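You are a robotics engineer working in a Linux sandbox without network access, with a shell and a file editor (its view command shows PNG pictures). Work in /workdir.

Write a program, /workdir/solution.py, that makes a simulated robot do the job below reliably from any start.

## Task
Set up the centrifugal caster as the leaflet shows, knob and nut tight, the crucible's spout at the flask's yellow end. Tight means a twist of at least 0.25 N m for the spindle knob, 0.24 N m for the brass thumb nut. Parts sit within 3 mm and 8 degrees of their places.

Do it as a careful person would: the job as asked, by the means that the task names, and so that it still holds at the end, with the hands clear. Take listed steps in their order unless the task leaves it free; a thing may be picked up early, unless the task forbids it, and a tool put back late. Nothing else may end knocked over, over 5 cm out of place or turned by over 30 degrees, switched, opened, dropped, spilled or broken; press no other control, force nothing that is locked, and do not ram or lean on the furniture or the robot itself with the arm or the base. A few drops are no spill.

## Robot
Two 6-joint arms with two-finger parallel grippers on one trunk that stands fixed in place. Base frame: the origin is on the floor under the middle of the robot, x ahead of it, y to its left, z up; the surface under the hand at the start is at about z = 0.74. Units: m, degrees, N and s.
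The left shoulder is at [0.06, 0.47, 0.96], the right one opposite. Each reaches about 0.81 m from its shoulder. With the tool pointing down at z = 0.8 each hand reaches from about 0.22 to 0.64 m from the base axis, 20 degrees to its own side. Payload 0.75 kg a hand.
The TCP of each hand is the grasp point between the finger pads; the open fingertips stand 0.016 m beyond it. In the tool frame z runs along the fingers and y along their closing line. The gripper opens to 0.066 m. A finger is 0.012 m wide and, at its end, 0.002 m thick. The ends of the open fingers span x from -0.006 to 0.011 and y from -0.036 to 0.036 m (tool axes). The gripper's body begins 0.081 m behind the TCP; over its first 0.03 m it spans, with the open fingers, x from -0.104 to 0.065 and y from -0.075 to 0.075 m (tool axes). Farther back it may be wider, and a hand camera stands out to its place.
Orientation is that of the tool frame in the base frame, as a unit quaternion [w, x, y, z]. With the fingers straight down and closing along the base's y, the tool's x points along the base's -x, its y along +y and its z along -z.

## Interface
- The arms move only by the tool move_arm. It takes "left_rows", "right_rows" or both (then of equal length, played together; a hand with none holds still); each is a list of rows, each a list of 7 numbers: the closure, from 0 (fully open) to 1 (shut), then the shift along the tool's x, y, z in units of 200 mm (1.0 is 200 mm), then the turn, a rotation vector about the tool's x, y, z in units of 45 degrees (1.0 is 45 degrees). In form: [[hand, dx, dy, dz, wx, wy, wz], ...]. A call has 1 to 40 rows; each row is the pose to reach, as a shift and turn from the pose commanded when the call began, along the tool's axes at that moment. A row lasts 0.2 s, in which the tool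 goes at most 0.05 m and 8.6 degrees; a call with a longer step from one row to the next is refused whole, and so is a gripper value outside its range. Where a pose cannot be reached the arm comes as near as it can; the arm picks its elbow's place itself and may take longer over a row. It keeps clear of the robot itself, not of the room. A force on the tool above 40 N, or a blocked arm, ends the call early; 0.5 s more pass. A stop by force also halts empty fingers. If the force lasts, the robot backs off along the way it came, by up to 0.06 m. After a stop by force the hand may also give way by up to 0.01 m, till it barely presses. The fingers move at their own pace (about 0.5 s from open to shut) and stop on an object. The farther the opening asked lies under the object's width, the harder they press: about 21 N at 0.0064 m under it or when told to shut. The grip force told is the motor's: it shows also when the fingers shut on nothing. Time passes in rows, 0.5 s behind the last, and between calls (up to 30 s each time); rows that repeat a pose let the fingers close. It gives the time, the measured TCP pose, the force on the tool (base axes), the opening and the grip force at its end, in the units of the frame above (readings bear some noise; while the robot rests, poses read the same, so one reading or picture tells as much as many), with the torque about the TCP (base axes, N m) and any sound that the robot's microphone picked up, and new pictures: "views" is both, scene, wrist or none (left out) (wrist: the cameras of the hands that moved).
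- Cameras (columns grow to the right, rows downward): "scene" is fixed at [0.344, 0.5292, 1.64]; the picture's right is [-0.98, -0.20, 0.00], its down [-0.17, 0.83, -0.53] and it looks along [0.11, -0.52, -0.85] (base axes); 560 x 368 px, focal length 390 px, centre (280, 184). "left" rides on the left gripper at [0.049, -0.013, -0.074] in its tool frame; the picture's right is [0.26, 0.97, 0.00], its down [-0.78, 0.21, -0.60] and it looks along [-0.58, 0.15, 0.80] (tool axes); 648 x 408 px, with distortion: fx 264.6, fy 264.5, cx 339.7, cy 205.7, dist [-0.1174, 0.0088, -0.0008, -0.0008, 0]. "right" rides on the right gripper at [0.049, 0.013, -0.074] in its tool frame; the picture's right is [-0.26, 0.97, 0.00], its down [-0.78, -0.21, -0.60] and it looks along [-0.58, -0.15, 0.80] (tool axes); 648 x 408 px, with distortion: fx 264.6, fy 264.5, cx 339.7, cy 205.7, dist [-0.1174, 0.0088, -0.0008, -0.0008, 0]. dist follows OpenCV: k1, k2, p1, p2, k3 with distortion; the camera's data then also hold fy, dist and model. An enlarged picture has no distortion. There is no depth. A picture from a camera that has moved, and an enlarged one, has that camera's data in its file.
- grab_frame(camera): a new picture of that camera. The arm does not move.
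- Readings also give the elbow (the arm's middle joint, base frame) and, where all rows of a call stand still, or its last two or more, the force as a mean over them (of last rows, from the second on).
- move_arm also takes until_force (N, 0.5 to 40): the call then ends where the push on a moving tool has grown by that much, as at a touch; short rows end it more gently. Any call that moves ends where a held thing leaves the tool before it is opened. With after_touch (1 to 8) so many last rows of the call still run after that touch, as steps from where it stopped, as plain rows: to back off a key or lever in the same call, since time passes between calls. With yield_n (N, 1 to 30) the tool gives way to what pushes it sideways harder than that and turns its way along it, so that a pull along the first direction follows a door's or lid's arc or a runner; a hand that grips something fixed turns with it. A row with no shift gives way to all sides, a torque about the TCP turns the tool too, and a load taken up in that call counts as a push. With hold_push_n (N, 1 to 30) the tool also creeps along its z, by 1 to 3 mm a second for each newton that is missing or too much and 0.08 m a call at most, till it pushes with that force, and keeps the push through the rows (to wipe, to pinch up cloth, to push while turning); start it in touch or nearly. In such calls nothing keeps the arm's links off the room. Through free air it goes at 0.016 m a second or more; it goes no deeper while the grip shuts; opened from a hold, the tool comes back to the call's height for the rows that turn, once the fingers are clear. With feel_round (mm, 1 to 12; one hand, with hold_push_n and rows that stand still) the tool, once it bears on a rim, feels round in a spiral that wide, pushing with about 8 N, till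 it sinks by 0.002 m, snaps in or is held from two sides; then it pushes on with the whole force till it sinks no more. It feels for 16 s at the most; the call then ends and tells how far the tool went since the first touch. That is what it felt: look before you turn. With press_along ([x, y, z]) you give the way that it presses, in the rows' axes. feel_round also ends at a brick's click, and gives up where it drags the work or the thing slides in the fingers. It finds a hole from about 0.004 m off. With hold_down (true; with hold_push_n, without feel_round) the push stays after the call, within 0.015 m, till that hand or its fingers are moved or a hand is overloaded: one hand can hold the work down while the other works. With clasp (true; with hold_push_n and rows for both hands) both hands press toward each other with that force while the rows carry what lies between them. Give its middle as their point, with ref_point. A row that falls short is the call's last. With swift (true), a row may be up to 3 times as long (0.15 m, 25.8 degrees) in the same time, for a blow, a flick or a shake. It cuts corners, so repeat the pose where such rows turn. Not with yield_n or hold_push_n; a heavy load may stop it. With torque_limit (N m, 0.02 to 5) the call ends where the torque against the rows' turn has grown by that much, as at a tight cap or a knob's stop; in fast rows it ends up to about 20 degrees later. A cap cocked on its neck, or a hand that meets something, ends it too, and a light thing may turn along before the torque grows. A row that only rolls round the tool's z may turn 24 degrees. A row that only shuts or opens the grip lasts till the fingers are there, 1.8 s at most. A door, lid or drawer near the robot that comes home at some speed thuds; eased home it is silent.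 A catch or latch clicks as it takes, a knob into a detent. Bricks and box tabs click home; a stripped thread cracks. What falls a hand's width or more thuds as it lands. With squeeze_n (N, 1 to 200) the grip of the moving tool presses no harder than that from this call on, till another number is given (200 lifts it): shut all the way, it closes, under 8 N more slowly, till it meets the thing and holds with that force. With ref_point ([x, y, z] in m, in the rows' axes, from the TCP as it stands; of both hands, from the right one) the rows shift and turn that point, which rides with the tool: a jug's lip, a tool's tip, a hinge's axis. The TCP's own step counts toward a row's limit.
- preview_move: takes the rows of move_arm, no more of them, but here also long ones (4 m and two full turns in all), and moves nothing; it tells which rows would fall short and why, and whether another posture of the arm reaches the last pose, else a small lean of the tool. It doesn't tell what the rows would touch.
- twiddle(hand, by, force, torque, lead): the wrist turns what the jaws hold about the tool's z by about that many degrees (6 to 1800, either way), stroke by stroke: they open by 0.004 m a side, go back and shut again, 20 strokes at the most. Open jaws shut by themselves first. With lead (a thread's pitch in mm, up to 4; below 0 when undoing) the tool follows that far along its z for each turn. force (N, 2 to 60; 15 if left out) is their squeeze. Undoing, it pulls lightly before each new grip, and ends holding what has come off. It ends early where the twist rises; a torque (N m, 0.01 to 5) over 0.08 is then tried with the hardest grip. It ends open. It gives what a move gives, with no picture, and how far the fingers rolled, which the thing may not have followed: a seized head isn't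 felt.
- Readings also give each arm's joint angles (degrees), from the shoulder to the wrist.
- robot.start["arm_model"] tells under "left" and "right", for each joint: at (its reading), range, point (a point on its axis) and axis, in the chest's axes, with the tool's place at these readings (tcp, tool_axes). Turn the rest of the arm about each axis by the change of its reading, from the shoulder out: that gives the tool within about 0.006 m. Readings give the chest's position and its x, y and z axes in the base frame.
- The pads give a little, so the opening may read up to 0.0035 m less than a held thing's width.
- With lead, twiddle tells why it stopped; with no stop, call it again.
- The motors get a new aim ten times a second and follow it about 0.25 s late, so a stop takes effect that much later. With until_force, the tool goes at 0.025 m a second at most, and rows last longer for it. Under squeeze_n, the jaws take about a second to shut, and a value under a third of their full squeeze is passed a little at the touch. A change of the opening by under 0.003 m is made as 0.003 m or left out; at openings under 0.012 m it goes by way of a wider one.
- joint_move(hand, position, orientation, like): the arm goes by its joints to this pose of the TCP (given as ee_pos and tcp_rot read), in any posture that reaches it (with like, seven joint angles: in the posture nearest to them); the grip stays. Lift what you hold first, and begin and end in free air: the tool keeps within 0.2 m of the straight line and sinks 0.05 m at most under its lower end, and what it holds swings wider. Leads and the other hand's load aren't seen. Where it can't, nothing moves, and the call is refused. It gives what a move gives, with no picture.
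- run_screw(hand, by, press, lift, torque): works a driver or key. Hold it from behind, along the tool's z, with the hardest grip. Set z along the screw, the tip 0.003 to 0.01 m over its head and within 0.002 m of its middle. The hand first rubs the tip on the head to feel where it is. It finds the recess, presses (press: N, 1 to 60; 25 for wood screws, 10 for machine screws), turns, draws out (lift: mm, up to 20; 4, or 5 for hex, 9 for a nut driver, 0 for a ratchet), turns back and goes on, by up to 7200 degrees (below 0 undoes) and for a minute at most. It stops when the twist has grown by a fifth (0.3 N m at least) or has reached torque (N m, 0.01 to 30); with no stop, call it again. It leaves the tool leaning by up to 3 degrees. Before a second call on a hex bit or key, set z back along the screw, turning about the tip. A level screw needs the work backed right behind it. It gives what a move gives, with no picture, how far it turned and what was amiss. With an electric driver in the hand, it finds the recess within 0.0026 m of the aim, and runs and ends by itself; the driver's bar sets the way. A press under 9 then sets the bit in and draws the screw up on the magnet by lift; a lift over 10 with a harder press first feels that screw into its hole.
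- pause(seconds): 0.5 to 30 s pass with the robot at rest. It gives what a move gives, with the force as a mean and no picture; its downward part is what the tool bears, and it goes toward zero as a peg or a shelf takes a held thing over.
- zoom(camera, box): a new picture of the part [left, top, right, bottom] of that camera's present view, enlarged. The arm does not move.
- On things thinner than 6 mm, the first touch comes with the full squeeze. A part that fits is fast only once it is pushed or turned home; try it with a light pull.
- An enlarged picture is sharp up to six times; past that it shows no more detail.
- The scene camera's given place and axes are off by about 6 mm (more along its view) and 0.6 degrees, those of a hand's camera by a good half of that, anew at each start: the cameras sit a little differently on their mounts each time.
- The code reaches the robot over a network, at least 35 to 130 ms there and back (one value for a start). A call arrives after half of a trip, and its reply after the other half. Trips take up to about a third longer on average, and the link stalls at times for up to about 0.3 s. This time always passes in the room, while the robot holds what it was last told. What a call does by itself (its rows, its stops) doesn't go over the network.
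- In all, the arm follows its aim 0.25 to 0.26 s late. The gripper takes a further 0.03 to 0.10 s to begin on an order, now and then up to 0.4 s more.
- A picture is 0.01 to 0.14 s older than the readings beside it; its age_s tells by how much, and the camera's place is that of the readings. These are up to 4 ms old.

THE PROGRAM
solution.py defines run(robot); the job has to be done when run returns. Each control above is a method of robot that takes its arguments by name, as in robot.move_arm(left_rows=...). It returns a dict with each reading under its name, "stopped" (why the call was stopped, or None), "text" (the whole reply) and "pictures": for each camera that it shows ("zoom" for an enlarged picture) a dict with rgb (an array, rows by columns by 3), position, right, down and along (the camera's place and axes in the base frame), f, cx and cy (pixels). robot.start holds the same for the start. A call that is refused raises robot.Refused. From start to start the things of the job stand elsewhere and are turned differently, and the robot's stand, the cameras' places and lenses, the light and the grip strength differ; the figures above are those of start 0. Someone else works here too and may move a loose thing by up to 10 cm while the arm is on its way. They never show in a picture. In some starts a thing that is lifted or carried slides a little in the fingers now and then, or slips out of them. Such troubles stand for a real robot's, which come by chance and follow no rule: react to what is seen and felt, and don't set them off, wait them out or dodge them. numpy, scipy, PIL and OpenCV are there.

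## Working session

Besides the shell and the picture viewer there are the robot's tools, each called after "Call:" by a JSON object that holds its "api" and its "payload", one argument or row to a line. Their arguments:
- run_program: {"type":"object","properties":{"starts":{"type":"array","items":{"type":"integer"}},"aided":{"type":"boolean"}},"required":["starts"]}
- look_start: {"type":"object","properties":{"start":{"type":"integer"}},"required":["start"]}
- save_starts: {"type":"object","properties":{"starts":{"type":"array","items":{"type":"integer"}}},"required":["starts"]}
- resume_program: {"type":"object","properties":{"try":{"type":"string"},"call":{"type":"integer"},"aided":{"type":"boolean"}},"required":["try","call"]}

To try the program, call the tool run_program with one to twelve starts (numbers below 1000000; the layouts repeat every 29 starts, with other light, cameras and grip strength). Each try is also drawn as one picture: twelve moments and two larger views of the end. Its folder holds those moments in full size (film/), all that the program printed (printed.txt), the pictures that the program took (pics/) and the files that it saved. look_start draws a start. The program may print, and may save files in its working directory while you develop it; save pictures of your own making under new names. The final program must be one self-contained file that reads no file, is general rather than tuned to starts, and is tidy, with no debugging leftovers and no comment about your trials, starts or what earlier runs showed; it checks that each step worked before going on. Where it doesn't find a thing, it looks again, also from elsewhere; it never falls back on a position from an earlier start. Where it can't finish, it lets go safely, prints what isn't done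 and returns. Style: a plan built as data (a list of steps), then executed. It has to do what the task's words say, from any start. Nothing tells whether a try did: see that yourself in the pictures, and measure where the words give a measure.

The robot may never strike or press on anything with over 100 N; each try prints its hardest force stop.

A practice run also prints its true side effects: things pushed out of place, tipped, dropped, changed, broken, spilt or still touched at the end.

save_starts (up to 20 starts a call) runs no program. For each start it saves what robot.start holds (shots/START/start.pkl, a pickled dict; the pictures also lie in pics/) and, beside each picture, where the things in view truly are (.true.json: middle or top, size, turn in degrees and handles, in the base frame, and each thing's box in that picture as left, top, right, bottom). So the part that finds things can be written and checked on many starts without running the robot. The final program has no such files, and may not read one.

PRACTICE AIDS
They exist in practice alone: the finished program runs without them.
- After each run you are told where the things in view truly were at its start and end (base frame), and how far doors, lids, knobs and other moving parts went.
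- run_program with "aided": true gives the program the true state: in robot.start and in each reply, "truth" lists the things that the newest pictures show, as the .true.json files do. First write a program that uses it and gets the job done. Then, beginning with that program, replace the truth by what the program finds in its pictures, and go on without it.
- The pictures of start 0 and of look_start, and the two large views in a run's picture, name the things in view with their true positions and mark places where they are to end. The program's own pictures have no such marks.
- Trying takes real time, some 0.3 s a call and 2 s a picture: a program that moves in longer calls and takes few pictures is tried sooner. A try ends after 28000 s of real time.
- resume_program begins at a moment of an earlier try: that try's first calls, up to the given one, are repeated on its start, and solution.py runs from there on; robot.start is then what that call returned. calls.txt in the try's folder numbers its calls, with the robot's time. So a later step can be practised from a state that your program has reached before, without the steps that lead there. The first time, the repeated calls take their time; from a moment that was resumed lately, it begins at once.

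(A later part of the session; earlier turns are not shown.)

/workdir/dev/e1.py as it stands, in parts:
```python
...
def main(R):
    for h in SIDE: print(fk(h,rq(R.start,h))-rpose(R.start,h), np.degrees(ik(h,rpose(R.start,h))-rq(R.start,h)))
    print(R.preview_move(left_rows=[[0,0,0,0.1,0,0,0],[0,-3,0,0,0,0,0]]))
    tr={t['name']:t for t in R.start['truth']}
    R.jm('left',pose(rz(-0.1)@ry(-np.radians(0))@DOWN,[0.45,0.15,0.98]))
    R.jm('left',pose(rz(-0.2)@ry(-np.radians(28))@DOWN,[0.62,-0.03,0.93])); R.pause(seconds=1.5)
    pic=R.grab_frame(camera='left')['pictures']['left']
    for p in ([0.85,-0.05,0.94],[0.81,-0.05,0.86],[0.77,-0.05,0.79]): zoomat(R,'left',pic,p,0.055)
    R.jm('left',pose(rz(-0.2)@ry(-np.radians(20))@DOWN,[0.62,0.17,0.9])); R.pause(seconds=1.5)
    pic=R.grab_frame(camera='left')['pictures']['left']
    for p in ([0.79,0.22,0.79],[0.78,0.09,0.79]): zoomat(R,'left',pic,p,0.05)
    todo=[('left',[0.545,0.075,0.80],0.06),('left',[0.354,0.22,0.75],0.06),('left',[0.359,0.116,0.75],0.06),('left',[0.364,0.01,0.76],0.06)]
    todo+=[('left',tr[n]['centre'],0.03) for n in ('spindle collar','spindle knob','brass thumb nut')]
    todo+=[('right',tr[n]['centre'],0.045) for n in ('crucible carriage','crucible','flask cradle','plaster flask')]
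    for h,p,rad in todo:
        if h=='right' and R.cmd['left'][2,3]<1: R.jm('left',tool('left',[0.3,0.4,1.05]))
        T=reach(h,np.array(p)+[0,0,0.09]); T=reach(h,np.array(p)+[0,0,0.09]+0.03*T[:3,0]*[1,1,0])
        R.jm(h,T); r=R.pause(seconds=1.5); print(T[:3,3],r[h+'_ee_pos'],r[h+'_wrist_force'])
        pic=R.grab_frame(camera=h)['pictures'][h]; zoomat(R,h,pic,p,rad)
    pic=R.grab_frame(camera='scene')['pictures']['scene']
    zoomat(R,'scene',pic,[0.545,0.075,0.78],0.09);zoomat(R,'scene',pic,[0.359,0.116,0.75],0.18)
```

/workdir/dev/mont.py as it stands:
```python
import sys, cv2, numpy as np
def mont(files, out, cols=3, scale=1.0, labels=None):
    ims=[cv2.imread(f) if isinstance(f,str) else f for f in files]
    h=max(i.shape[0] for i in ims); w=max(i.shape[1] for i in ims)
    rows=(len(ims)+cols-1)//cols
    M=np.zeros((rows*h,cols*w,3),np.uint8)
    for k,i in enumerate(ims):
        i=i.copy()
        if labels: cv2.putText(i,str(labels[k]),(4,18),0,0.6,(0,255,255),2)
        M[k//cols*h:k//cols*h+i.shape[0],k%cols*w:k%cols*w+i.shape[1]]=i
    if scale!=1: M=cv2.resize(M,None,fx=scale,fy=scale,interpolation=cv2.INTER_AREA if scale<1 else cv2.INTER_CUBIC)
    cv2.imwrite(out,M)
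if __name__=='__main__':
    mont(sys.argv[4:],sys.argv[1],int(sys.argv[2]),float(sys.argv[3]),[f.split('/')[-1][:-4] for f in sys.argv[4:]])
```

```bash
cd /workdir; cat runs/006_start0/log.txt | cut -c1-1500; sed -i "s/pose(rz(-0.2)@ry(-np.radians(28))@DOWN,\[0.62,-0.03,0.93\])/pose(rz(-0.35)@ry(-np.radians(34))@DOWN,[0.60,0.03,0.94])/" dev/e1.py; cat dev/core0.py dev/e1.py > solution.py
```

```text
[[ 0.     -0.0002 -0.0011  0.0001]
 [-0.0003 -0.      0.0002 -0.    ]
 [ 0.0011  0.0002  0.      0.0001]
 [ 0.      0.      0.      0.    ]] [ 0.018  -0.0476  0.0909 -0.0333 -0.0959  0.0054]
[[ 0.     -0.0017 -0.0015  0.    ]
 [-0.0017 -0.      0.0002  0.0004]
 [ 0.0015  0.0002  0.      0.0001]
 [ 0.      0.      0.      0.    ]] [ 0.0174 -0.1045  0.1666 -0.082  -0.0942  0.1052]
{'stopped': None, 'text': 'left hand would fall short: row 2 (row 2: the arm is stretched; short by 0.443 m and 0.0 degrees; no clear posture reaches the last pose from here)', 'left hand would fall short': 'row 2 (row 2: the arm is stretched; short by 0.443 m and 0.0 degrees; no clear posture reaches the last pose from here)', 'truth': [{'name': 'caster arm', 'centre': [0.359, 0.116, 0.773], 'size': [0.332, 0.04, 0.066], 'yaw': -87.0, 'tilt': 0, 'foot_top_z': [0.74, 0.806]}, {'name': 'spindle collar', 'centre': [0.604, 0.298, 0.745], 'size': [0.032, 0.032, 0.01], 'yaw': -92.0, 'tilt': 0, 'foot_top_z': [0.74, 0.75]}, {'name': 'large counterweight', 'centre': [0.46, 0.178, 0.746], 'size': [0.052, 0.052, 0.012], 'yaw': 74.0, 'tilt': 0, 'foot_top_z': [0.74, 0.752]}, {'name': 'large counterweight', 'centre': [0.675, 0.251, 0.746], 'size': [0.052, 0.052, 0.012], 'yaw': 68.0, 'tilt': 0, 'foot_top_z': [0.74, 0.752]}, {'name': 'small counterweight', 'centre': [0.518, 0.269, 0.746], 'size': [0.04, 0.04, 0.012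], 'yaw': 152.0, 'tilt': 0, 'foot_top_z': [0.74, 0.752]}, {'name': 'crucible carriage', 'centre': [0.369, -0.235, 0.748], 'size': [0.064, 0.05, 0.016], 'yaw': 160.0, 'tilt': 0, 'foot_top_z': [0.74, 0.756]}, {'name': 'crucible', 'centre': [0.459, -0.217, 0.758], 'size': [0.066, 0.038, 0.036], 'yaw': 124.0, 'tilt': 0, 'foot_top_z': [0.74, 0.776]}, {'name': 'flask cradle', 'centre': [0.518, -0.313, 0.752], 'size': [0.04, 0.056, 0.025], 'yaw': 103.0, 'tilt': 0, 'foot_top_z': [0.74, 0.
```

Call:
{"api": "run_program", "payload": {
  "starts": [0],
  "aided": true
}}

```text
start 0: the program crashed; ended at 1 s after 2 calls; force stops 0; side effects: none; picture: runs/007_start0/film.png
truly, at the start (base frame, m): caster arm middle [0.359, 0.116, 0.773], turned -87.0 degrees; spindle collar middle [0.604, 0.298, 0.745], turned -92.0 degrees; large counterweight middle [0.46, 0.178, 0.746], turned 74.0 degrees; large counterweight middle [0.675, 0.251, 0.746], turned 68.0 degrees; small counterweight middle [0.518, 0.269, 0.746], turned 152.0 degrees; crucible carriage middle [0.369, -0.235, 0.748], turned 160.0 degrees; crucible middle [0.459, -0.217, 0.758], turned 124.0 degrees; flask cradle middle [0.518, -0.313, 0.752], turned 103.0 degrees; plaster flask middle [0.684, -0.201, 0.771], turned -126.0 degrees; spindle knob middle [0.515, 0.348, 0.75], turned 70.0 degrees; brass thumb nut middle [0.446, 0.288, 0.747], turned -137.0 degrees
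truly, at the end (base frame, m): caster arm middle [0.359, 0.116, 0.773], turned -87.0 degrees; spindle collar middle [0.604, 0.298, 0.745], turned -92.0 degrees; large counterweight middle [0.46, 0.178, 0.746], turned 74.0 degrees; large counterweight middle [0.675, 0.251, 0.746], turned 68.0 degrees; small counterweight middle [0.518, 0.269, 0.746], turned 152.0 degrees; crucible carriage middle [0.369, -0.235, 0.748], turned 160.0 degrees; crucible middle [0.459, -0.217, 0.758], turned 124.0 degrees; flask cradle middle [0.518, -0.313, 0.752], turned 103.0 degrees; plaster flask middle [0.684, -0.201, 0.771], turned -126.0 degrees; spindle knob middle [0.515, 0.348, 0.75], turned 70.0 degrees; brass thumb nut middle [0.446, 0.288, 0.747], turned -137.0 degrees; leaflet middle [0.846, 0.084, 0.873], turned -95.0 degrees
AttributeError: 'NoneType' object has no attribute 'degrees'

The above exception was the direct cause of the following exception:

Traceback (most recent call last):
  File "solution.py", line 60, in run
    try: main(R)
         ~~~~^^^
  File "solution.py", line 73, in main
    R.jm('left',pose(rz(-0.35)@ry(-np.radians(34))@DOWN,[0.60,0.03,0.94])); R.pause(seconds=1.5)
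    ~~~~^^^^^^^^^^^^^^^^^^^^^^^^^^^^^^^^^^^^^^^^^^^^^^^^^^^^^^^^^^^^^^^^^^
  File "solution.py", line 52, in jm
    r=s.joint_move(hand=h,position=T[:3,3].tolist(),orientation=Rot.from_matrix(T[:3,:3]).as_quat(scalar_first=True).tolist(),like=np.insert(np.degrees(ik(h,T)),2,0).tolist()); s.cmd[h]=T; return r
                                                                                                                                             ~~~~~~~~~~^^^^^^^^^
TypeError: loop of ufunc does not support argument 0 of type NoneType which has no callable degrees method
```

```bash
cd /workdir; sed -i "s/pose(rz(-0.35)@ry(-np.radians(34))@DOWN,\[0.60,0.03,0.94\])/reach('left',[0.60,0.03,0.94],-20)/; s/pose(rz(-0.2)@ry(-np.radians(20))@DOWN,\[0.62,0.17,0.9\])/reach('left',[0.62,0.17,0.9],-10)/; /preview_move/d" dev/e1.py; cat dev/core0.py dev/e1.py > solution.py
```

```text
(no output)
```

Call:
{"api": "run_program", "payload": {
  "starts": [0],
  "aided": true
}}

```text
start 0: the program ran to its end; ended at 53 s after 60 calls; force stops 0; side effects: none; picture: runs/008_start0/film.png
truly, at the start (base frame, m): caster arm middle [0.359, 0.116, 0.773], turned -87.0 degrees; spindle collar middle [0.604, 0.298, 0.745], turned -92.0 degrees; large counterweight middle [0.46, 0.178, 0.746], turned 74.0 degrees; large counterweight middle [0.675, 0.251, 0.746], turned 68.0 degrees; small counterweight middle [0.518, 0.269, 0.746], turned 152.0 degrees; crucible carriage middle [0.369, -0.235, 0.748], turned 160.0 degrees; crucible middle [0.459, -0.217, 0.758], turned 124.0 degrees; flask cradle middle [0.518, -0.313, 0.752], turned 103.0 degrees; plaster flask middle [0.684, -0.201, 0.771], turned -126.0 degrees; spindle knob middle [0.515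, 0.348, 0.75], turned 70.0 degrees; brass thumb nut middle [0.446, 0.288, 0.747], turned -137.0 degrees
truly, at the end (base frame, m): caster arm middle [0.359, 0.116, 0.773], turned -87.0 degrees; spindle collar middle [0.604, 0.298, 0.745], turned -92.0 degrees; large counterweight middle [0.46, 0.178, 0.746], turned 74.0 degrees; large counterweight middle [0.675, 0.251, 0.746], turned 68.0 degrees; small counterweight middle [0.518, 0.269, 0.746], turned 152.0 degrees; crucible carriage middle [0.369, -0.235, 0.748], turned 160.0 degrees; crucible middle [0.459, -0.217, 0.758], turned 124.0 degrees; flask cradle middle [0.518, -0.313, 0.752], turned 103.0 degrees; plaster flask middle [0.684, -0.201, 0.771], turned -126.0 degrees; spindle knob middle [0.515, 0.348, 0.75], turned 70.0 degrees; brass thumb nut middle [0.446, 0.288, 0.747], turned -137.0 degrees; flask rest middle [0.685, -0.2, 0.746], turned -126.0 degrees; green wax ring middle [0.6, -0.415, 0.764], turned 0.0 degrees; green wax ring middle [0.55, -0.415, 0.764], turned 0.0 degrees; pattern block middle [0.5, -0.465, 0.747], turned -90.0 degrees; green wax ring middle [0.6, -0.515, 0.764], turned 0.0 degrees
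```

```bash
cd /workdir; tail -11 runs/008_start0/log.txt; cd runs/008_start0/pics; python3 - <<'E'
import sys; sys.path.insert(0,'/workdir/dev')
from mont import mont
import cv2,glob
f=sorted(glob.glob('*zoom.png'));print(f)
ims=[cv2.rotate(cv2.imread(k),cv2.ROTATE_180) for k in f]
mont(ims[:5]+[cv2.imread(f[-2])],'/workdir/dev/a.png',3,1)
mont(ims[5:16]+[cv2.imread(f[-1])],'/workdir/dev/b.png',3,1)
E
```

```text
[0.5226 0.0932 0.89  ] [0.5223, 0.0945, 0.8757] [3.5, -4.4, 0.4]
[0.3311 0.2394 0.84  ] [0.3279, 0.2429, 0.828] [5.1, -4.1, -2.8]
[0.3396 0.1389 0.84  ] [0.338, 0.1426, 0.8354] [-3.6, 4.5, 0.7]
[0.3475 0.035  0.85  ] [0.3465, 0.0389, 0.843] [0.5, 0.9, 2.2]
[0.5754 0.307  0.835 ] [0.5707, 0.3075, 0.8277] [-5.0, 1.8, 1.8]
[0.486  0.3558 0.84  ] [0.4804, 0.3569, 0.822] [8.2, -2.2, -2.7]
[0.4189 0.3008 0.837 ] [0.4147, 0.3037, 0.8223] [6.1, -2.6, -2.6]
[ 0.3451 -0.2532  0.838 ] [0.3409, -0.2558, 0.8261] [4.5, 4.2, -2.1]
[ 0.4337 -0.2331  0.848 ] [0.4293, -0.2343, 0.8426] [-6.0, -3.1, 0.2]
[ 0.4896 -0.3227  0.842 ] [0.4849, -0.3234, 0.8372] [-6.6, -1.9, 1.0]
[ 0.6601 -0.2113  0.861 ] [0.6566, -0.2136, 0.8503] [-6.6, -1.9, 0.8]
['005_zoom.png', '007_zoom.png', '008_zoom.png', '012_zoom.png', '013_zoom.png', '018_zoom.png', '023_zoom.png', '027_zoom.png', '032_zoom.png', '037_zoom.png', '041_zoom.png', '046_zoom.png', '052_zoom.png', '057_zoom.png', '061_zoom.png', '066_zoom.png', '068_zoom.png', '069_zoom.png']
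```

View /workdir/dev/a.png

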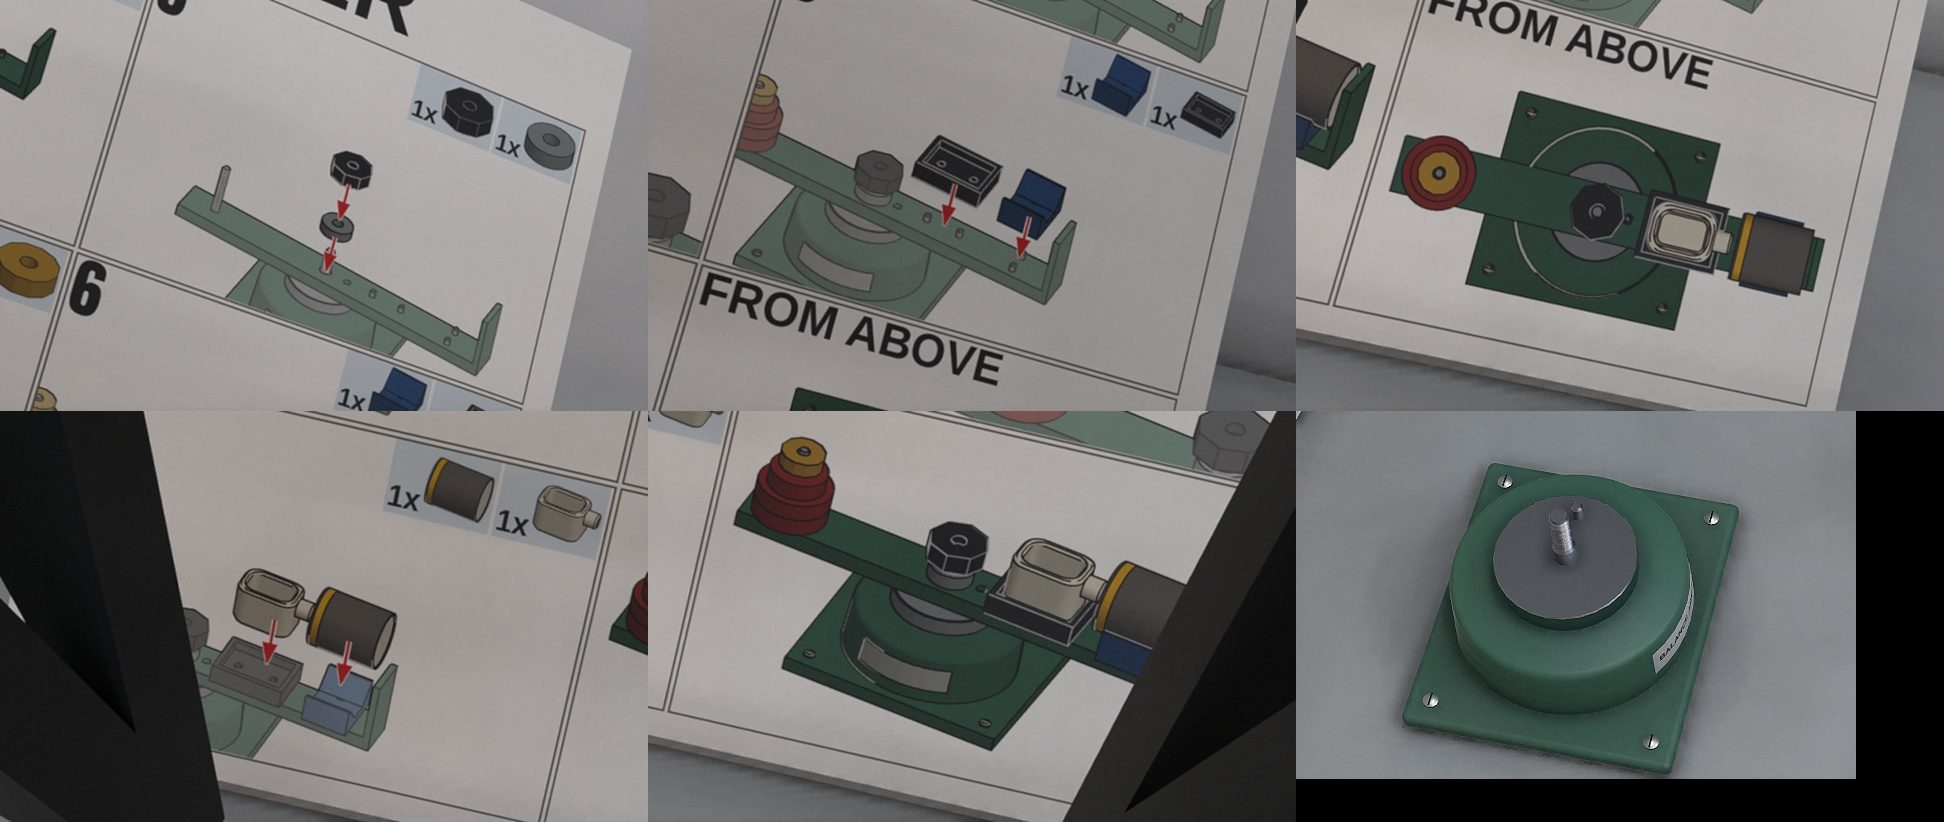

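View /workdir/dev/b.png

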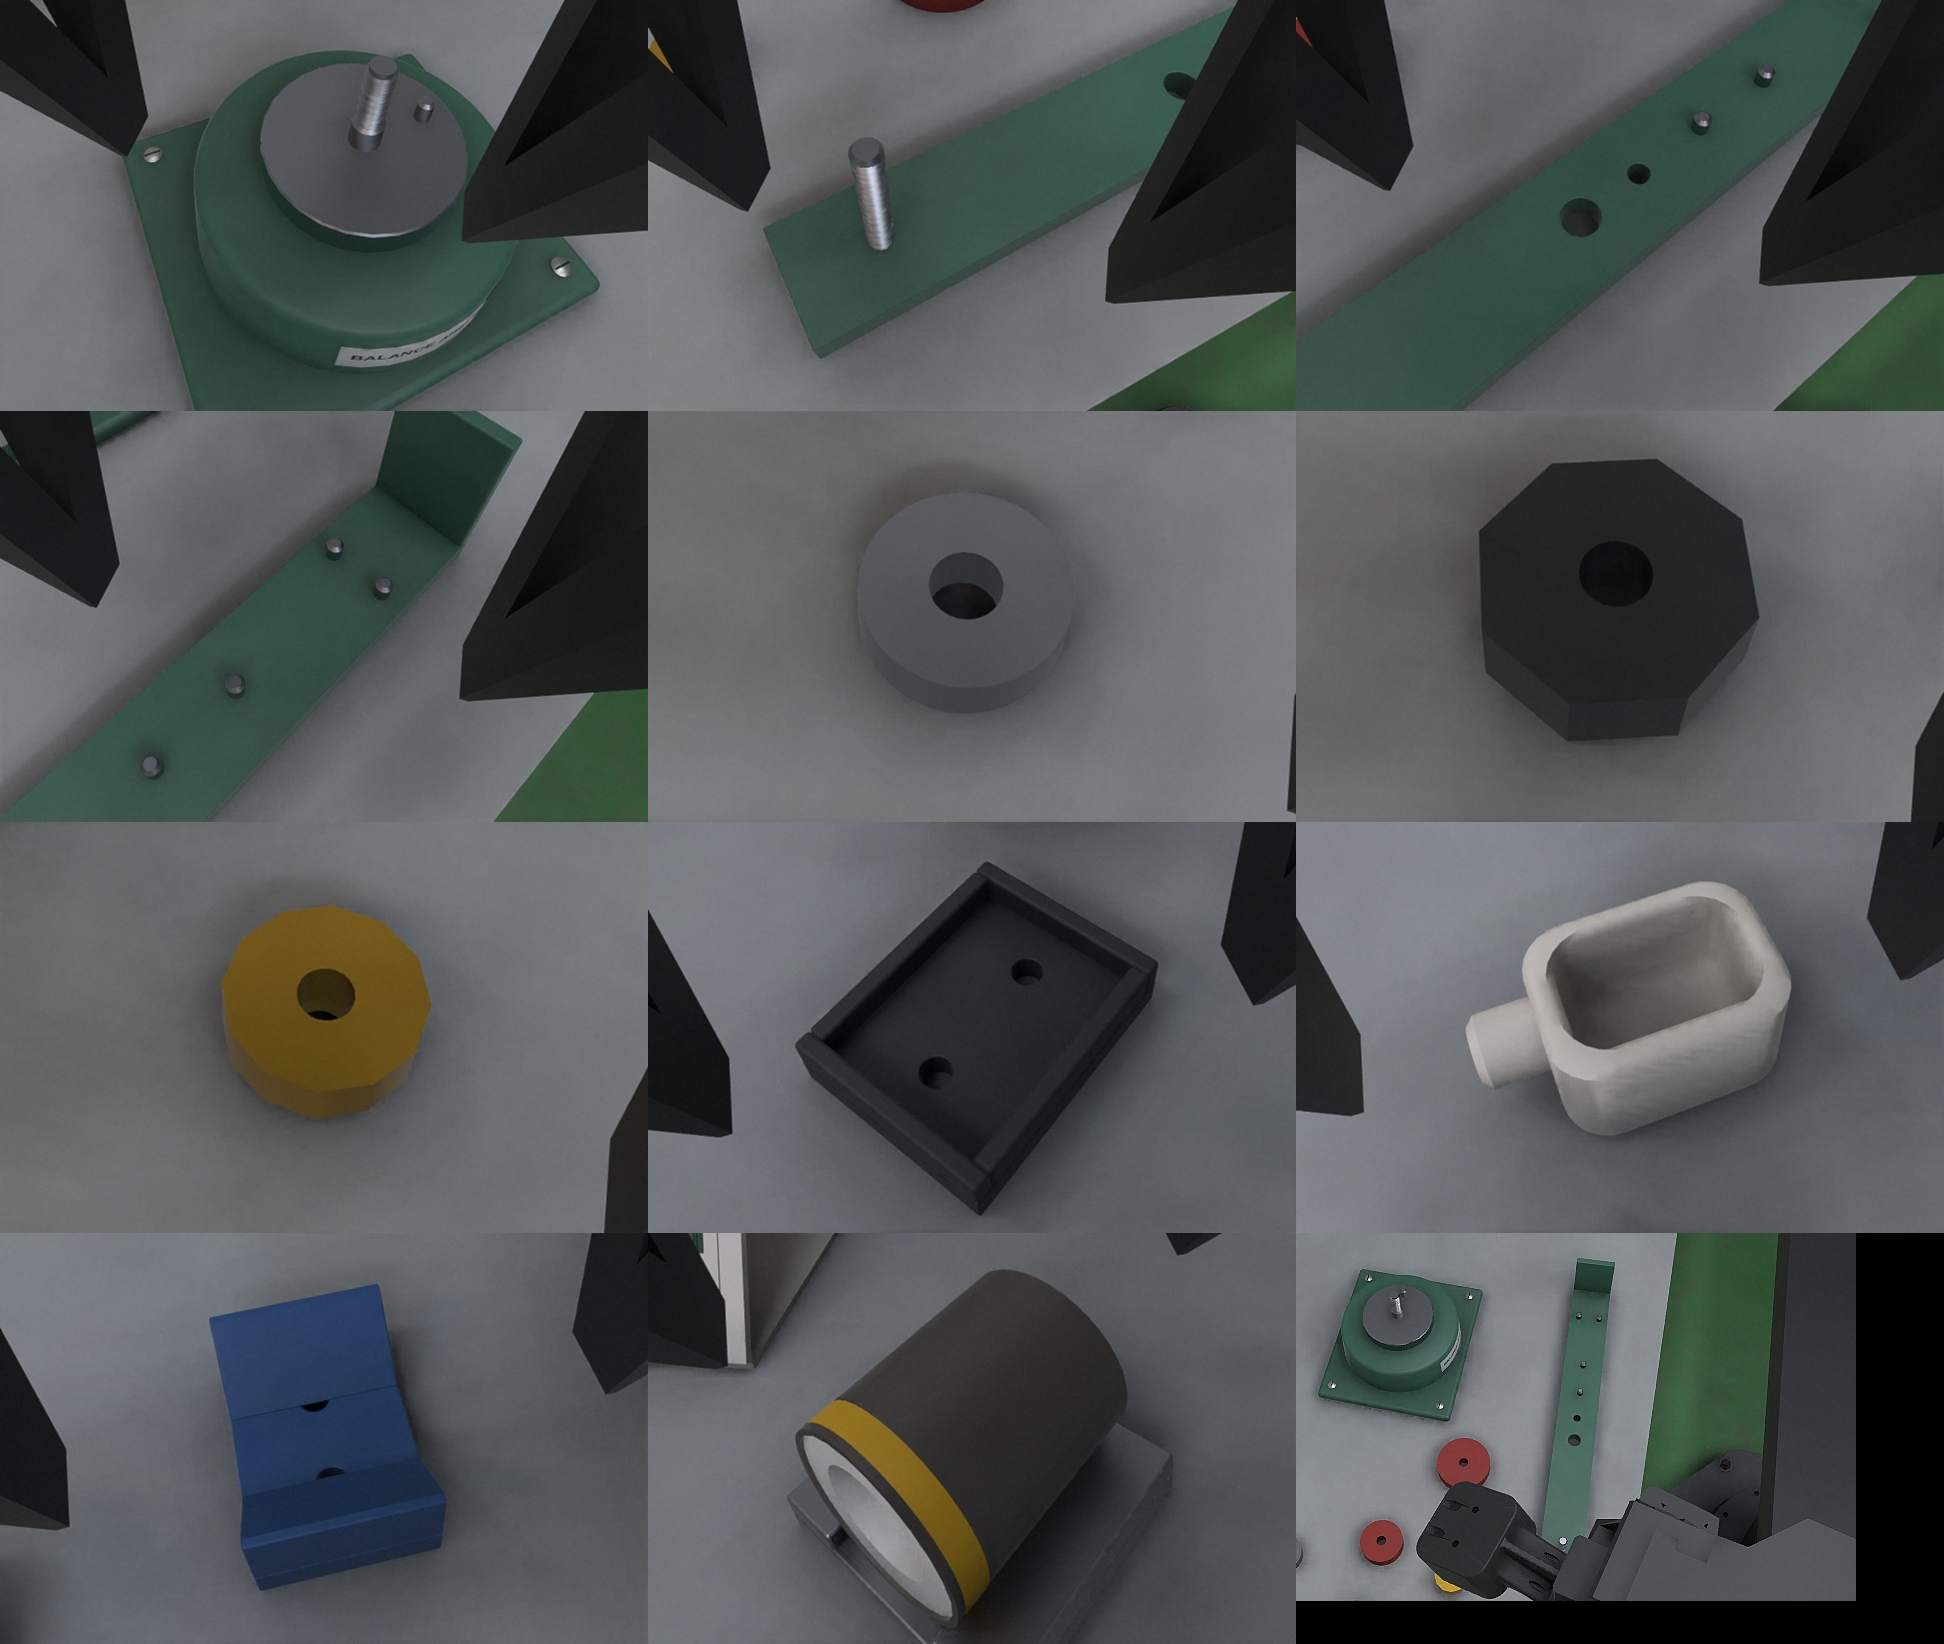

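```bash
mkdir -p /workdir/src; cd /workdir; cat > src/a_geom.py <<'E'
import cv2
import numpy as np
from scipy.spatial import ConvexHull
from scipy.spatial.transform import Rotation

MM = 0.001
DEG = np.pi / 180
BENCH = 0.74
UP = np.array([0.0, 0.0, 1.0])


# ------------------------------------------------------------------ poses

def rx(a):
    c, s = np.cos(a), np.sin(a)
    return np.array([[1, 0, 0], [0, c, -s], [0, s, c]])


def ry(a):
    c, s = np.cos(a), np.sin(a)
    return np.array([[c, 0, s], [0, 1, 0], [-s, 0, c]])


def rz(a):
    c, s = np.cos(a), np.sin(a)
    return np.array([[c, -s, 0], [s, c, 0], [0, 0, 1]])


def turn(vector):
    return cv2.Rodrigues(np.asarray(vector, float))[0]


def rotvec(R):
    return Rotation.from_matrix(R).as_rotvec()


def pose(p=(0, 0, 0), R=None):
    T = np.eye(4)
    T[:3, 3] = p
    if R is not None:
        T[:3, :3] = R
    return T


def inv(T):
    return pose(-T[:3, :3].T @ T[:3, 3], T[:3, :3].T)


def apply(T, points):
    return np.asarray(points) @ T[:3, :3].T + T[:3, 3]


def step(x):
    """The pose of a shift and a rotation vector."""
    return pose(x[:3], turn(x[3:]))


def between(A, B):
    """The shift and the rotation vector that lead from A to B, in A's axes."""
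    D = inv(A) @ B
    return np.r_[D[:3, 3], rotvec(D[:3, :3])]


def raised(T, dz):
    return pose(UP * dz) @ T


def norm(v):
    return np.linalg.norm(v, axis=-1)


def unit(v):
    return v / np.maximum(norm(v), 1e-12)[..., None]


def wrap(a, period=2 * np.pi):
    return (a + period / 2) % period - period / 2


def yaw_of(T):
    return np.arctan2(T[1, 0], T[0, 0])


def tilt_of(T):
    return np.arccos(np.clip(T[2, 2], -1, 1))


E
cat > src/b_shape.py <<'E'
# ------------------------------------------------------------------ shapes

class Shape:
    """A thing as convex solids with points along its edges; it is built in millimetres."""

    def __init__(self, spacing=1.5):
        self.spacing = spacing
        self.solids = []
        self.corners = np.zeros((0, 3))
        self.edges = np.zeros((0, 13))

    def line(self, a, b, face1=UP, face2=UP, outline_only=False):
        a, b = np.asarray(a, float), np.asarray(b, float)
        count = max(1, int(norm(b - a) / self.spacing + 0.37))
        points = a + (b - a) * ((np.arange(count) + 0.5) / count)[:, None]
        rest = np.tile(np.r_[unit(b - a), face1, face2, outline_only], (count, 1))
        self.edges = np.vstack([self.edges, np.c_[points * MM, rest]])
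        return self

    def mark(self, ring, face=UP):
        """A closed line on a face, such as the rim of a hole."""
        for a, b in zip(ring, np.roll(ring, -1, 0)):
            self.line(a, b, face, face)
        return self

    def loft(self, rings, soft=(), crease=35, drawn=True):
        """A solid through rings; the rings in `soft` and flat creases show as an outline only."""
        rings = np.asarray(rings, float)
        thinned = rings[:, ::max(1, rings.shape[1] // 16)].reshape(-1, 3) * MM
        planes = np.unique(ConvexHull(thinned).equations.round(6), axis=0)
        self.solids.append((planes, thinned.mean(0), norm(thinned - thinned.mean(0)).max()))
        self.corners = np.vstack([self.corners, thinned])
        if not drawn:
            return self
        ahead = np.roll(rings, -1, 1)
        sides = unit(np.cross(ahead[1:] - rings[:-1], rings[1:] - ahead[:-1]))
        caps = unit(np.cross(rings, ahead).sum(1))[:, None] * np.ones_like(rings)
        faces = np.concatenate([-caps[:1], sides, caps[-1:]])
        faces *= np.sign(caps[0, 0] @ (rings[-1].mean(0) - rings[0].mean(0)))
        for k, ring in enumerate(rings):
            for i, corner in enumerate(ring):
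                self.line(corner, ahead[k, i], faces[k, i], faces[k + 1, i], k in soft)
                if k:
                    f, g = faces[k, i], faces[k, i - 1]
                    self.line(rings[k - 1, i], corner, f, g, f @ g > np.cos(crease * DEG))
        return self

    def lathe(self, profile, x=0.0, y=0.0, sides=48, **style):
        return self.loft([circle(r, z, x, y, sides) for r, z in profile], **style)

    def box(self, x0, x1, y0, y1, z0, z1, **style):
        return self.loft([oblong(x0, x1, y0, y1, z) for z in (z0, z1)], **style)

    def facing(self, eye):
        """The edge points, with their directions, that face an eye."""
        ray = eye - self.edges[:, :3]
        a, b = (ray * self.edges[:, 6:9]).sum(1) > 0, (ray * self.edges[:, 9:12]).sum(1) > 0
        return self.edges[np.where(self.edges[:, 12] > 0, a ^ b, a | b), :6]

    def hides(self, eye, points, margin):
        """Which of the points the thing, grown by a margin, hides from an eye."""
        hidden = np.zeros(len(points), bool)
        rays = unit(points - eye)
        for planes, middle, radius in self.solids:
            along = rays @ (middle - eye)
            near = np.flatnonzero((norm(middle - eye) ** 2 - along ** 2 < (radius + abs(margin)) ** 2) & ~hidden)
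            start = points[near] @ planes[:, :3].T + planes[:, 3] - margin
            slope = planes[:, :3] @ eye + planes[:, 3] - margin - start + 1e-12
            cut = -start / slope
            hidden[near] = (np.where(slope < 0, cut, 0).max(1, initial=0)
                            < np.where(slope > 0, cut, 1).min(1, initial=1))
        return hidden

    def distance(self, points):
        """A lower bound of each point's distance from the thing; below 0 inside it."""
        return np.min([(points @ p[:, :3].T + p[:, 3]).max(1) for p, _, _ in self.solids], 0)


def circle(r, z, x=0.0, y=0.0, sides=32):
    a = np.arange(sides) * 2 * np.pi / sides
    return np.c_[x + r * np.cos(a), y + r * np.sin(a), np.full(sides, z)]


def oblong(x0, x1, y0, y1, z, r=0.0):
    """A rectangle, with its corners rounded by r."""
    middles = [(x1 - r, y1 - r), (x0 + r, y1 - r), (x0 + r, y0 + r), (x1 - r, y0 + r)]
    return np.array([(x + r * np.cos(a), y + r * np.sin(a), z) for k, (x, y) in enumerate(middles)
                     for a in (k + np.linspace(0, 1, 6 if r else 1)) * np.pi / 2])


E
cat > src/d_fit.py <<'E'
# ------------------------------------------------------------------ fitting shapes to pictures

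class Body:
    """A shape with its pose, in the room or, if held, in the tool frame."""

    def __init__(self, kind, T, held=False):
        self.kind, self.shape, self.T, self.held = kind, SHAPES[kind], T, held
        self.support = 0.0
        self.seen = 0


class Picture:
    """A picture without distortion; `mount` is its camera's pose on whatever carries it."""

    def __init__(self, data, mount=None):
        self.rgb, self.f, self.centre = data["rgb"], data["f"], np.array([data["cx"], data["cy"]]) - 0.5
        self.valid = np.ones(self.rgb.shape[:2], np.uint8)
        if data.get("dist") is not None:
            lens = np.array([[self.f, 0, self.centre[0]], [0, data["fy"], self.centre[1]], [0, 0, 1]])
            size = (int(self.rgb.shape[1] * 1.2), int(self.rgb.shape[0] * 1.2))
            self.centre = self.centre * 1.2
            flat = np.array([[self.f, 0, self.centre[0]], [0, self.f, self.centre[1]], [0, 0, 1]])
            maps = cv2.initUndistortRectifyMap(lens, np.array(data["dist"], float), None, flat, size, cv2.CV_32FC1)
            self.rgb = cv2.remap(self.rgb, *maps, cv2.INTER_CUBIC, borderMode=cv2.BORDER_REPLICATE)
            self.valid = cv2.remap(self.valid, *maps, cv2.INTER_NEAREST)
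        self.size = np.array(self.rgb.shape[1::-1])
        self.mount = np.eye(4) if mount is None else mount
        self.tone = np.log(self.rgb.astype(np.float32) + 25)
        self.blurs, self.ridges = {}, {}

    def project(self, points):
        return points[..., :2] / np.maximum(points[..., 2:], 0.005) * self.f + self.centre

    def shows(self, uv, border=3):
        inside = ((uv > border) & (uv < self.size - 1 - border)).all(-1)
        at = np.where(inside[..., None], uv, 0).astype(int)
        return inside & (self.valid[at[..., 1], at[..., 0]] > 0)

    def blurred(self, sigma):
        if sigma not in self.blurs:
            self.blurs[sigma] = cv2.GaussianBlur(self.tone, (0, 0), sigma)
        return self.blurs[sigma]

    def edges_across(self, uv, normal, stride, count):
        """The three clearest edges on a short line through each point: offsets and strengths."""
        image = self.blurred(0.7 * stride)
        line = uv[:, None] + (np.arange(-count - 2, count + 3) * stride)[:, None] * normal[:, None]
        side = normal[:, None, ::-1] * [-1, 1] * (1 + 0.5 * stride)
        profile = sum(cv2.remap(image, (line + k * side).astype(np.float32), None, cv2.INTER_LINEAR,
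                                borderMode=cv2.BORDER_REPLICATE) for k in (-1, 0, 1)) / 3
        slope = norm(profile[:, 2:] - profile[:, :-2])
        floor = max(0.012, 3.5 * np.percentile(slope, 30))
        a, b, c = slope[:, :-2], slope[:, 1:-1], slope[:, 2:]
        peaks = np.where((b > a) & (b >= c) & (b > floor), b, 0)
        offsets = (np.arange(-count, count + 1) + 0.5 * (c - a) / np.maximum(2 * b - a - c, 1e-6)) * stride
        best = np.argsort(-peaks, 1)[:, :3]
        peaks = np.take_along_axis(peaks, best, 1)
        return np.where(peaks > 0, np.take_along_axis(offsets, best, 1), 0), peaks ** 2 / (peaks ** 2 + (2.5 * floor) ** 2)

    def edge_maps(self, shrink):
        """Of the picture made smaller: how much of an edge each pixel is, in eight directions."""
        if shrink not in self.ridges:
            small = cv2.resize(self.tone, None, fx=1 / shrink, fy=1 / shrink, interpolation=cv2.INTER_AREA)
            gx, gy = cv2.Sobel(small, -1, 1, 0, scale=0.25), cv2.Sobel(small, -1, 0, 1, scale=0.25)
            xx, yy, xy = (gx * gx).sum(2), (gy * gy).sum(2), (gx * gy).sum(2)
            self.ridges[shrink] = [
                cv2.GaussianBlur((((xx - yy) * np.cos(a) + 2 * xy * np.sin(a)) / (xx + yy + 0.01))
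                                 .astype(np.float32).clip(-0.3), (0, 0), 0.8) for a in np.arange(8) * np.pi / 4]
        return self.ridges[shrink]


def camera_pose(data):
    axes = np.column_stack([data["right"], data["down"], data["along"]])
    return pose(data["position"], Rotation.from_matrix(axes).as_matrix())


def in_camera(picture, carrier, body):
    return inv(picture.mount) @ (body.T if body.held else inv(carrier) @ body.T)


def outline(picture, carrier, body, others=(), most=500):
    """The edge points of a body that the picture shows, with their pixels and normals there."""
    C = in_camera(picture, carrier, body)
    eye = inv(C)[:3, 3]
    edges = body.shape.facing(eye)
    points = apply(C, edges[:, :3])
    edges = edges[(points[:, 2] > 0.02) & picture.shows(picture.project(points))]
    edges = edges[np.linspace(0, len(edges), min(most, len(edges)), endpoint=False).astype(int)]
    edges = edges[~body.shape.hides(eye, edges[:, :3], -0.15 * MM)]
    for other in others:
        if other is not body and len(edges):
            back = inv(in_camera(picture, carrier, other))
            edges = edges[~other.shape.hides(back[:3, 3], apply(back @ C, edges[:, :3]), 0.8 * MM)]
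    uv = picture.project(apply(C, edges[:, :3]))
    along = unit(picture.project(apply(C, edges[:, :3] + 0.1 * MM * edges[:, 3:])) - uv)
    return edges[:, :3], uv, along[:, ::-1] * [-1, 1]


def best_shift(picture, uv, normal, reach, shrink):
    """The shift within `reach` pixels that lays an outline best on the picture's edges, and its score."""
    maps = picture.edge_maps(shrink)
    r = int(np.ceil(reach / shrink))
    rows, columns = maps[0].shape
    score = np.zeros((2 * r + 1, 2 * r + 1), np.float32)
    bins = np.round(np.arctan2(normal[:, 1], normal[:, 0]) * 8 / np.pi).astype(int) % 8
    for (u, v), k in zip(np.round((uv + 0.5) / shrink - 0.5).astype(int).tolist(), bins):
        u0, u1, v0, v1 = max(u - r, 0), min(u + r + 1, columns), max(v - r, 0), min(v + r + 1, rows)
        score[v0 - v + r:v1 - v + r, u0 - u + r:u1 - u + r] += maps[k][v0:v1, u0:u1]
    v, u = np.unravel_index(score.argmax(), score.shape)
    return np.array([u - r, v - r], float) * shrink, score.max() / max(len(uv), 1)


def fit(pictures, carrier, play, free, screens=(), reach=8.0, start=None):
    """Move bodies, and the carrier of the camera, till their edges lie on those of the pictures.

    `free` maps each body, and `play` the carrier, to how far it may be off along and about its own
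    axes. `screens` only hide things. Gives the carrier's pose and the covariance of all the poses.
    """
    bodies = list(free)
    expected = [carrier] + [body.T for body in bodies]
    carrier = carrier if start is None else start
    stiffness = 1 / np.maximum(np.concatenate([play] + list(free.values())), 1e-6) ** 2
    stages = [reach / 2.5 ** k for k in range(4) if reach / 2.5 ** k > 4.5] + [4.0]
    for span in stages:
        stride = max(1, round(span / 7))
        found = []
        for picture in pictures:
            for k, body in enumerate(bodies):
                points, uv, normal = outline(picture, carrier, body, bodies + list(screens))
                if len(points):
                    offsets, strength = picture.edges_across(uv, normal, stride, int(np.ceil(span / stride)))
                    found.append((picture, k, points, normal, (uv * normal).sum(1)[:, None] + offsets, strength))
        for width in np.geomspace(0.6 * span, max(0.7, 0.15 * span), 7):
            poses = [carrier] + [body.T for body in bodies]
            matrix = np.diag(stiffness)
            vector = stiffness * np.concatenate([between(T, E) for T, E in zip(poses, expected)])
            tally = np.zeros((len(bodies), 2))
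            for picture, k, points, normal, targets, strength in found:
                C = in_camera(picture, carrier, bodies[k])
                X = apply(C, points)
                miss = targets - (picture.project(X) * normal).sum(1)[:, None]
                share = strength * np.exp(-0.5 * (miss / width) ** 2)
                share *= strength / (share.sum(1, keepdims=True) + 0.15) / (1.5 * width) ** 2
                slope = np.c_[normal, -(normal * X[:, :2]).sum(1) / X[:, 2]] * picture.f / X[:, 2:]
                own, tool = slope @ C[:3, :3], slope @ picture.mount[:3, :3].T * (not bodies[k].held)
                J = np.c_[-tool, np.cross(tool, apply(picture.mount, X)), own, np.cross(points, own)]
                at = np.r_[0:6, 6 * k + 6:6 * k + 12]
                matrix[np.ix_(at, at)] += J.T @ (J * share.sum(1)[:, None])
                vector[at] += J.T @ (share * miss).sum(1)
                tally[k] += ((abs(miss) < 1.5) & (strength > 0)).any(1).sum(), len(points)
            change = np.linalg.solve(matrix, vector).reshape(-1, 6)
            carrier = carrier @ step(change[0])
            for body, x in zip(bodies, change[1:]):
                body.T = body.T @ step(x)
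    for body, (hits, count) in zip(bodies, tally):
        body.support, body.seen = hits / max(count, 1), int(count)
    return carrier, np.linalg.inv(matrix)


def slack(shift=0.0, lift=0.0, tilt=0.0, spin=0.0):
    """How far a pose may be off: mm across and along its z, degrees across and about its z."""
    return np.array([shift * MM, shift * MM, lift * MM, tilt * DEG, tilt * DEG, spin * DEG])


E
cat > dev/lib.py <<'E'
import glob,json,pickle,sys,os,time
sys.path.insert(0,'/workdir/dev')
from mont import mont
for _f in sorted(glob.glob('/workdir/src/*.py')): exec(compile(open(_f).read(),_f,'exec'),globals())
np.set_printoptions(precision=4,suppress=True,linewidth=180)
def load(f):
    d=json.load(open(f[:-4]+'.json')); d={k:(np.array(v) if isinstance(v,list) else v) for k,v in d.items()}
    d['rgb']=cv2.imread(f)[...,::-1].copy(); return d
def draw(pic,carrier,bodies,screens=(),s=2,gain=1.4):
    im=cv2.resize(np.clip(pic.rgb[...,::-1]*gain,0,255).astype(np.uint8),None,fx=s,fy=s,interpolation=cv2.INTER_CUBIC)
    cols=[(0,255,255),(255,0,255),(255,255,0),(0,128,255),(0,255,0)]
    for k,b in enumerate(bodies):
        _,uv,_=outline(pic,carrier,b,list(bodies)+list(screens),900)
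        for u,v in (uv+.5)*s-.5: cv2.circle(im,(int(u*16),int(v*16)),12 if s>1 else 6,cols[k%5],-1,cv2.LINE_AA if s>1 else 8,4)
    return im
def backproj(d,uv,z):
    C=camera_pose(d); uv=np.array(uv,float); r=np.c_[(uv-[d['cx'],d['cy']])/d['f'],np.ones(len(uv))]@C[:3,:3].T
    return C[:3,3]+r*((z-C[2,3])/r[:,2])[:,None]
E
python3 - <<'E'
import sys; sys.path.insert(0,'/workdir/dev')
from lib import *
P='/workdir/runs/008_start0/pics/'
d=load(P+'068_zoom.png')
o=np.array([1296,411])
s=backproj(d,np.array([[1504,481],[1711,517],[1651,741],[1430,699]])-o,0.748); print(s,norm(s-np.roll(s,1,0)),s.mean(0))
c=backproj(d,np.array([[1489,461],[1740,506],[1670,772],[1400,721]])-o,0.747); print(c,norm(c-np.roll(c,1,0)))
for z in (0.79,0.795,0.8,0.805): print(z,backproj(d,np.array([[1565.5,557],[1494,557],[1637,557],[1577,516]])-o,z))
for z in (0.83,0.84,0.85): print(z,backproj(d,np.array([[1558,516]])-o,z))
print(backproj(d,np.array([[1450,590],[1693,590]])-o,0.77))
d=load(P+'069_zoom.png');o=np.array([1296,1233])
A=pose([0.359,0.116,0.74],rz(-87*DEG))
print(apply(inv(A),backproj(d,np.array([[1574,1440],[1577,1418],[1580,1393],[1583,1366],[1578,1318],[1599,1320],[1575,1290],[1611,1293]])-o,0.75))*1000)
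L=pickle.load(open('/workdir/runs/008_start0/log.pkl','rb'))
for i,(n,k,r) in enumerate(L):
    if n=='grab_frame' and k['camera']!='scene':
        h=k['camera'];p=L[i-1][2]
        T=pose(p[h+'_ee_pos'],Rotation.from_quat(p[h+'_tcp_rot'],scalar_first=True).as_matrix())
        M=inv(T)@camera_pose(r['pictures'][h]); print(h,M[:3,3],rotvec(M[:3,:3]))
E
```

```text
[[ 0.6102 -0.0029  0.748 ]
 [ 0.497  -0.0033  0.748 ]
 [ 0.4969  0.1293  0.748 ]
 [ 0.6104  0.1293  0.748 ]] [0.1322 0.1133 0.1326 0.1135] [0.5536 0.0631 0.748 ]
[[ 0.622  -0.0142  0.747 ]
 [ 0.4836 -0.0137  0.747 ]
 [ 0.4839  0.1431  0.747 ]
 [ 0.6216  0.1435  0.747 ]] [0.1577 0.1384 0.1568 0.1377]
0.79 [[0.5553 0.0592 0.79  ]
 [0.5901 0.0664 0.79  ]
 [0.5205 0.052  0.79  ]
 [0.5559 0.0349 0.79  ]]
0.795 [[0.5541 0.062  0.795 ]
 [0.5886 0.0691 0.795 ]
 [0.5195 0.0548 0.795 ]
 [0.5547 0.0378 0.795 ]]
0.8 [[0.5528 0.0647 0.8   ]
 [0.5872 0.0719 0.8   ]
 [0.5185 0.0576 0.8   ]
 [0.5534 0.0407 0.8   ]]
0.805 [[0.5516 0.0675 0.805 ]
 [0.5857 0.0746 0.805 ]
 [0.5174 0.0604 0.805 ]
 [0.5522 0.0436 0.805 ]]
0.83 [[0.5549 0.06   0.83  ]]
0.84 [[0.5523 0.0658 0.84  ]]
0.85 [[0.5497 0.0716 0.85  ]]
[[0.6121 0.0786 0.77  ]
 [0.4924 0.0538 0.77  ]]
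[[-24.1593   0.2029  10.    ]
 [ -0.231   -0.0271  10.    ]
 [ 27.675    0.1136  10.    ]
 [ 58.7456   0.5149  10.    ]
 [114.9601  12.1056  10.    ]
 [115.8926 -10.1813  10.    ]
 [149.3561  19.2895  10.    ]
 [151.4488 -19.5382  10.    ]]
left [ 0.0473 -0.0128 -0.0742] [-0.5448 -0.4171  1.2636]
left [ 0.0477 -0.0128 -0.0747] [-0.5454 -0.4179  1.2652]
left [ 0.0477 -0.0124 -0.0746] [-0.5429 -0.4171  1.264 ]
left [ 0.048  -0.0122 -0.0746] [-0.5428 -0.4176  1.265 ]
left [ 0.0482 -0.0123 -0.0747] [-0.5442 -0.4174  1.2641]
left [ 0.0483 -0.0124 -0.0746] [-0.5459 -0.4168  1.263 ]
left [ 0.0479 -0.0128 -0.0744] [-0.5439 -0.4168  1.2639]
left [ 0.0481 -0.0124 -0.0748] [-0.5441 -0.4199  1.2639]
left [ 0.0479 -0.0124 -0.0748] [-0.5428 -0.417   1.2644]
right [ 0.0477  0.0135 -0.074 ] [-0.4497 -0.5831  1.7573]
right [ 0.0478  0.0136 -0.0741] [-0.451  -0.5825  1.7592]
right [ 0.0481  0.014  -0.0741] [-0.4485 -0.5813  1.7583]
right [ 0.0478  0.014  -0.0741] [-0.4499 -0.5809  1.7592]
```

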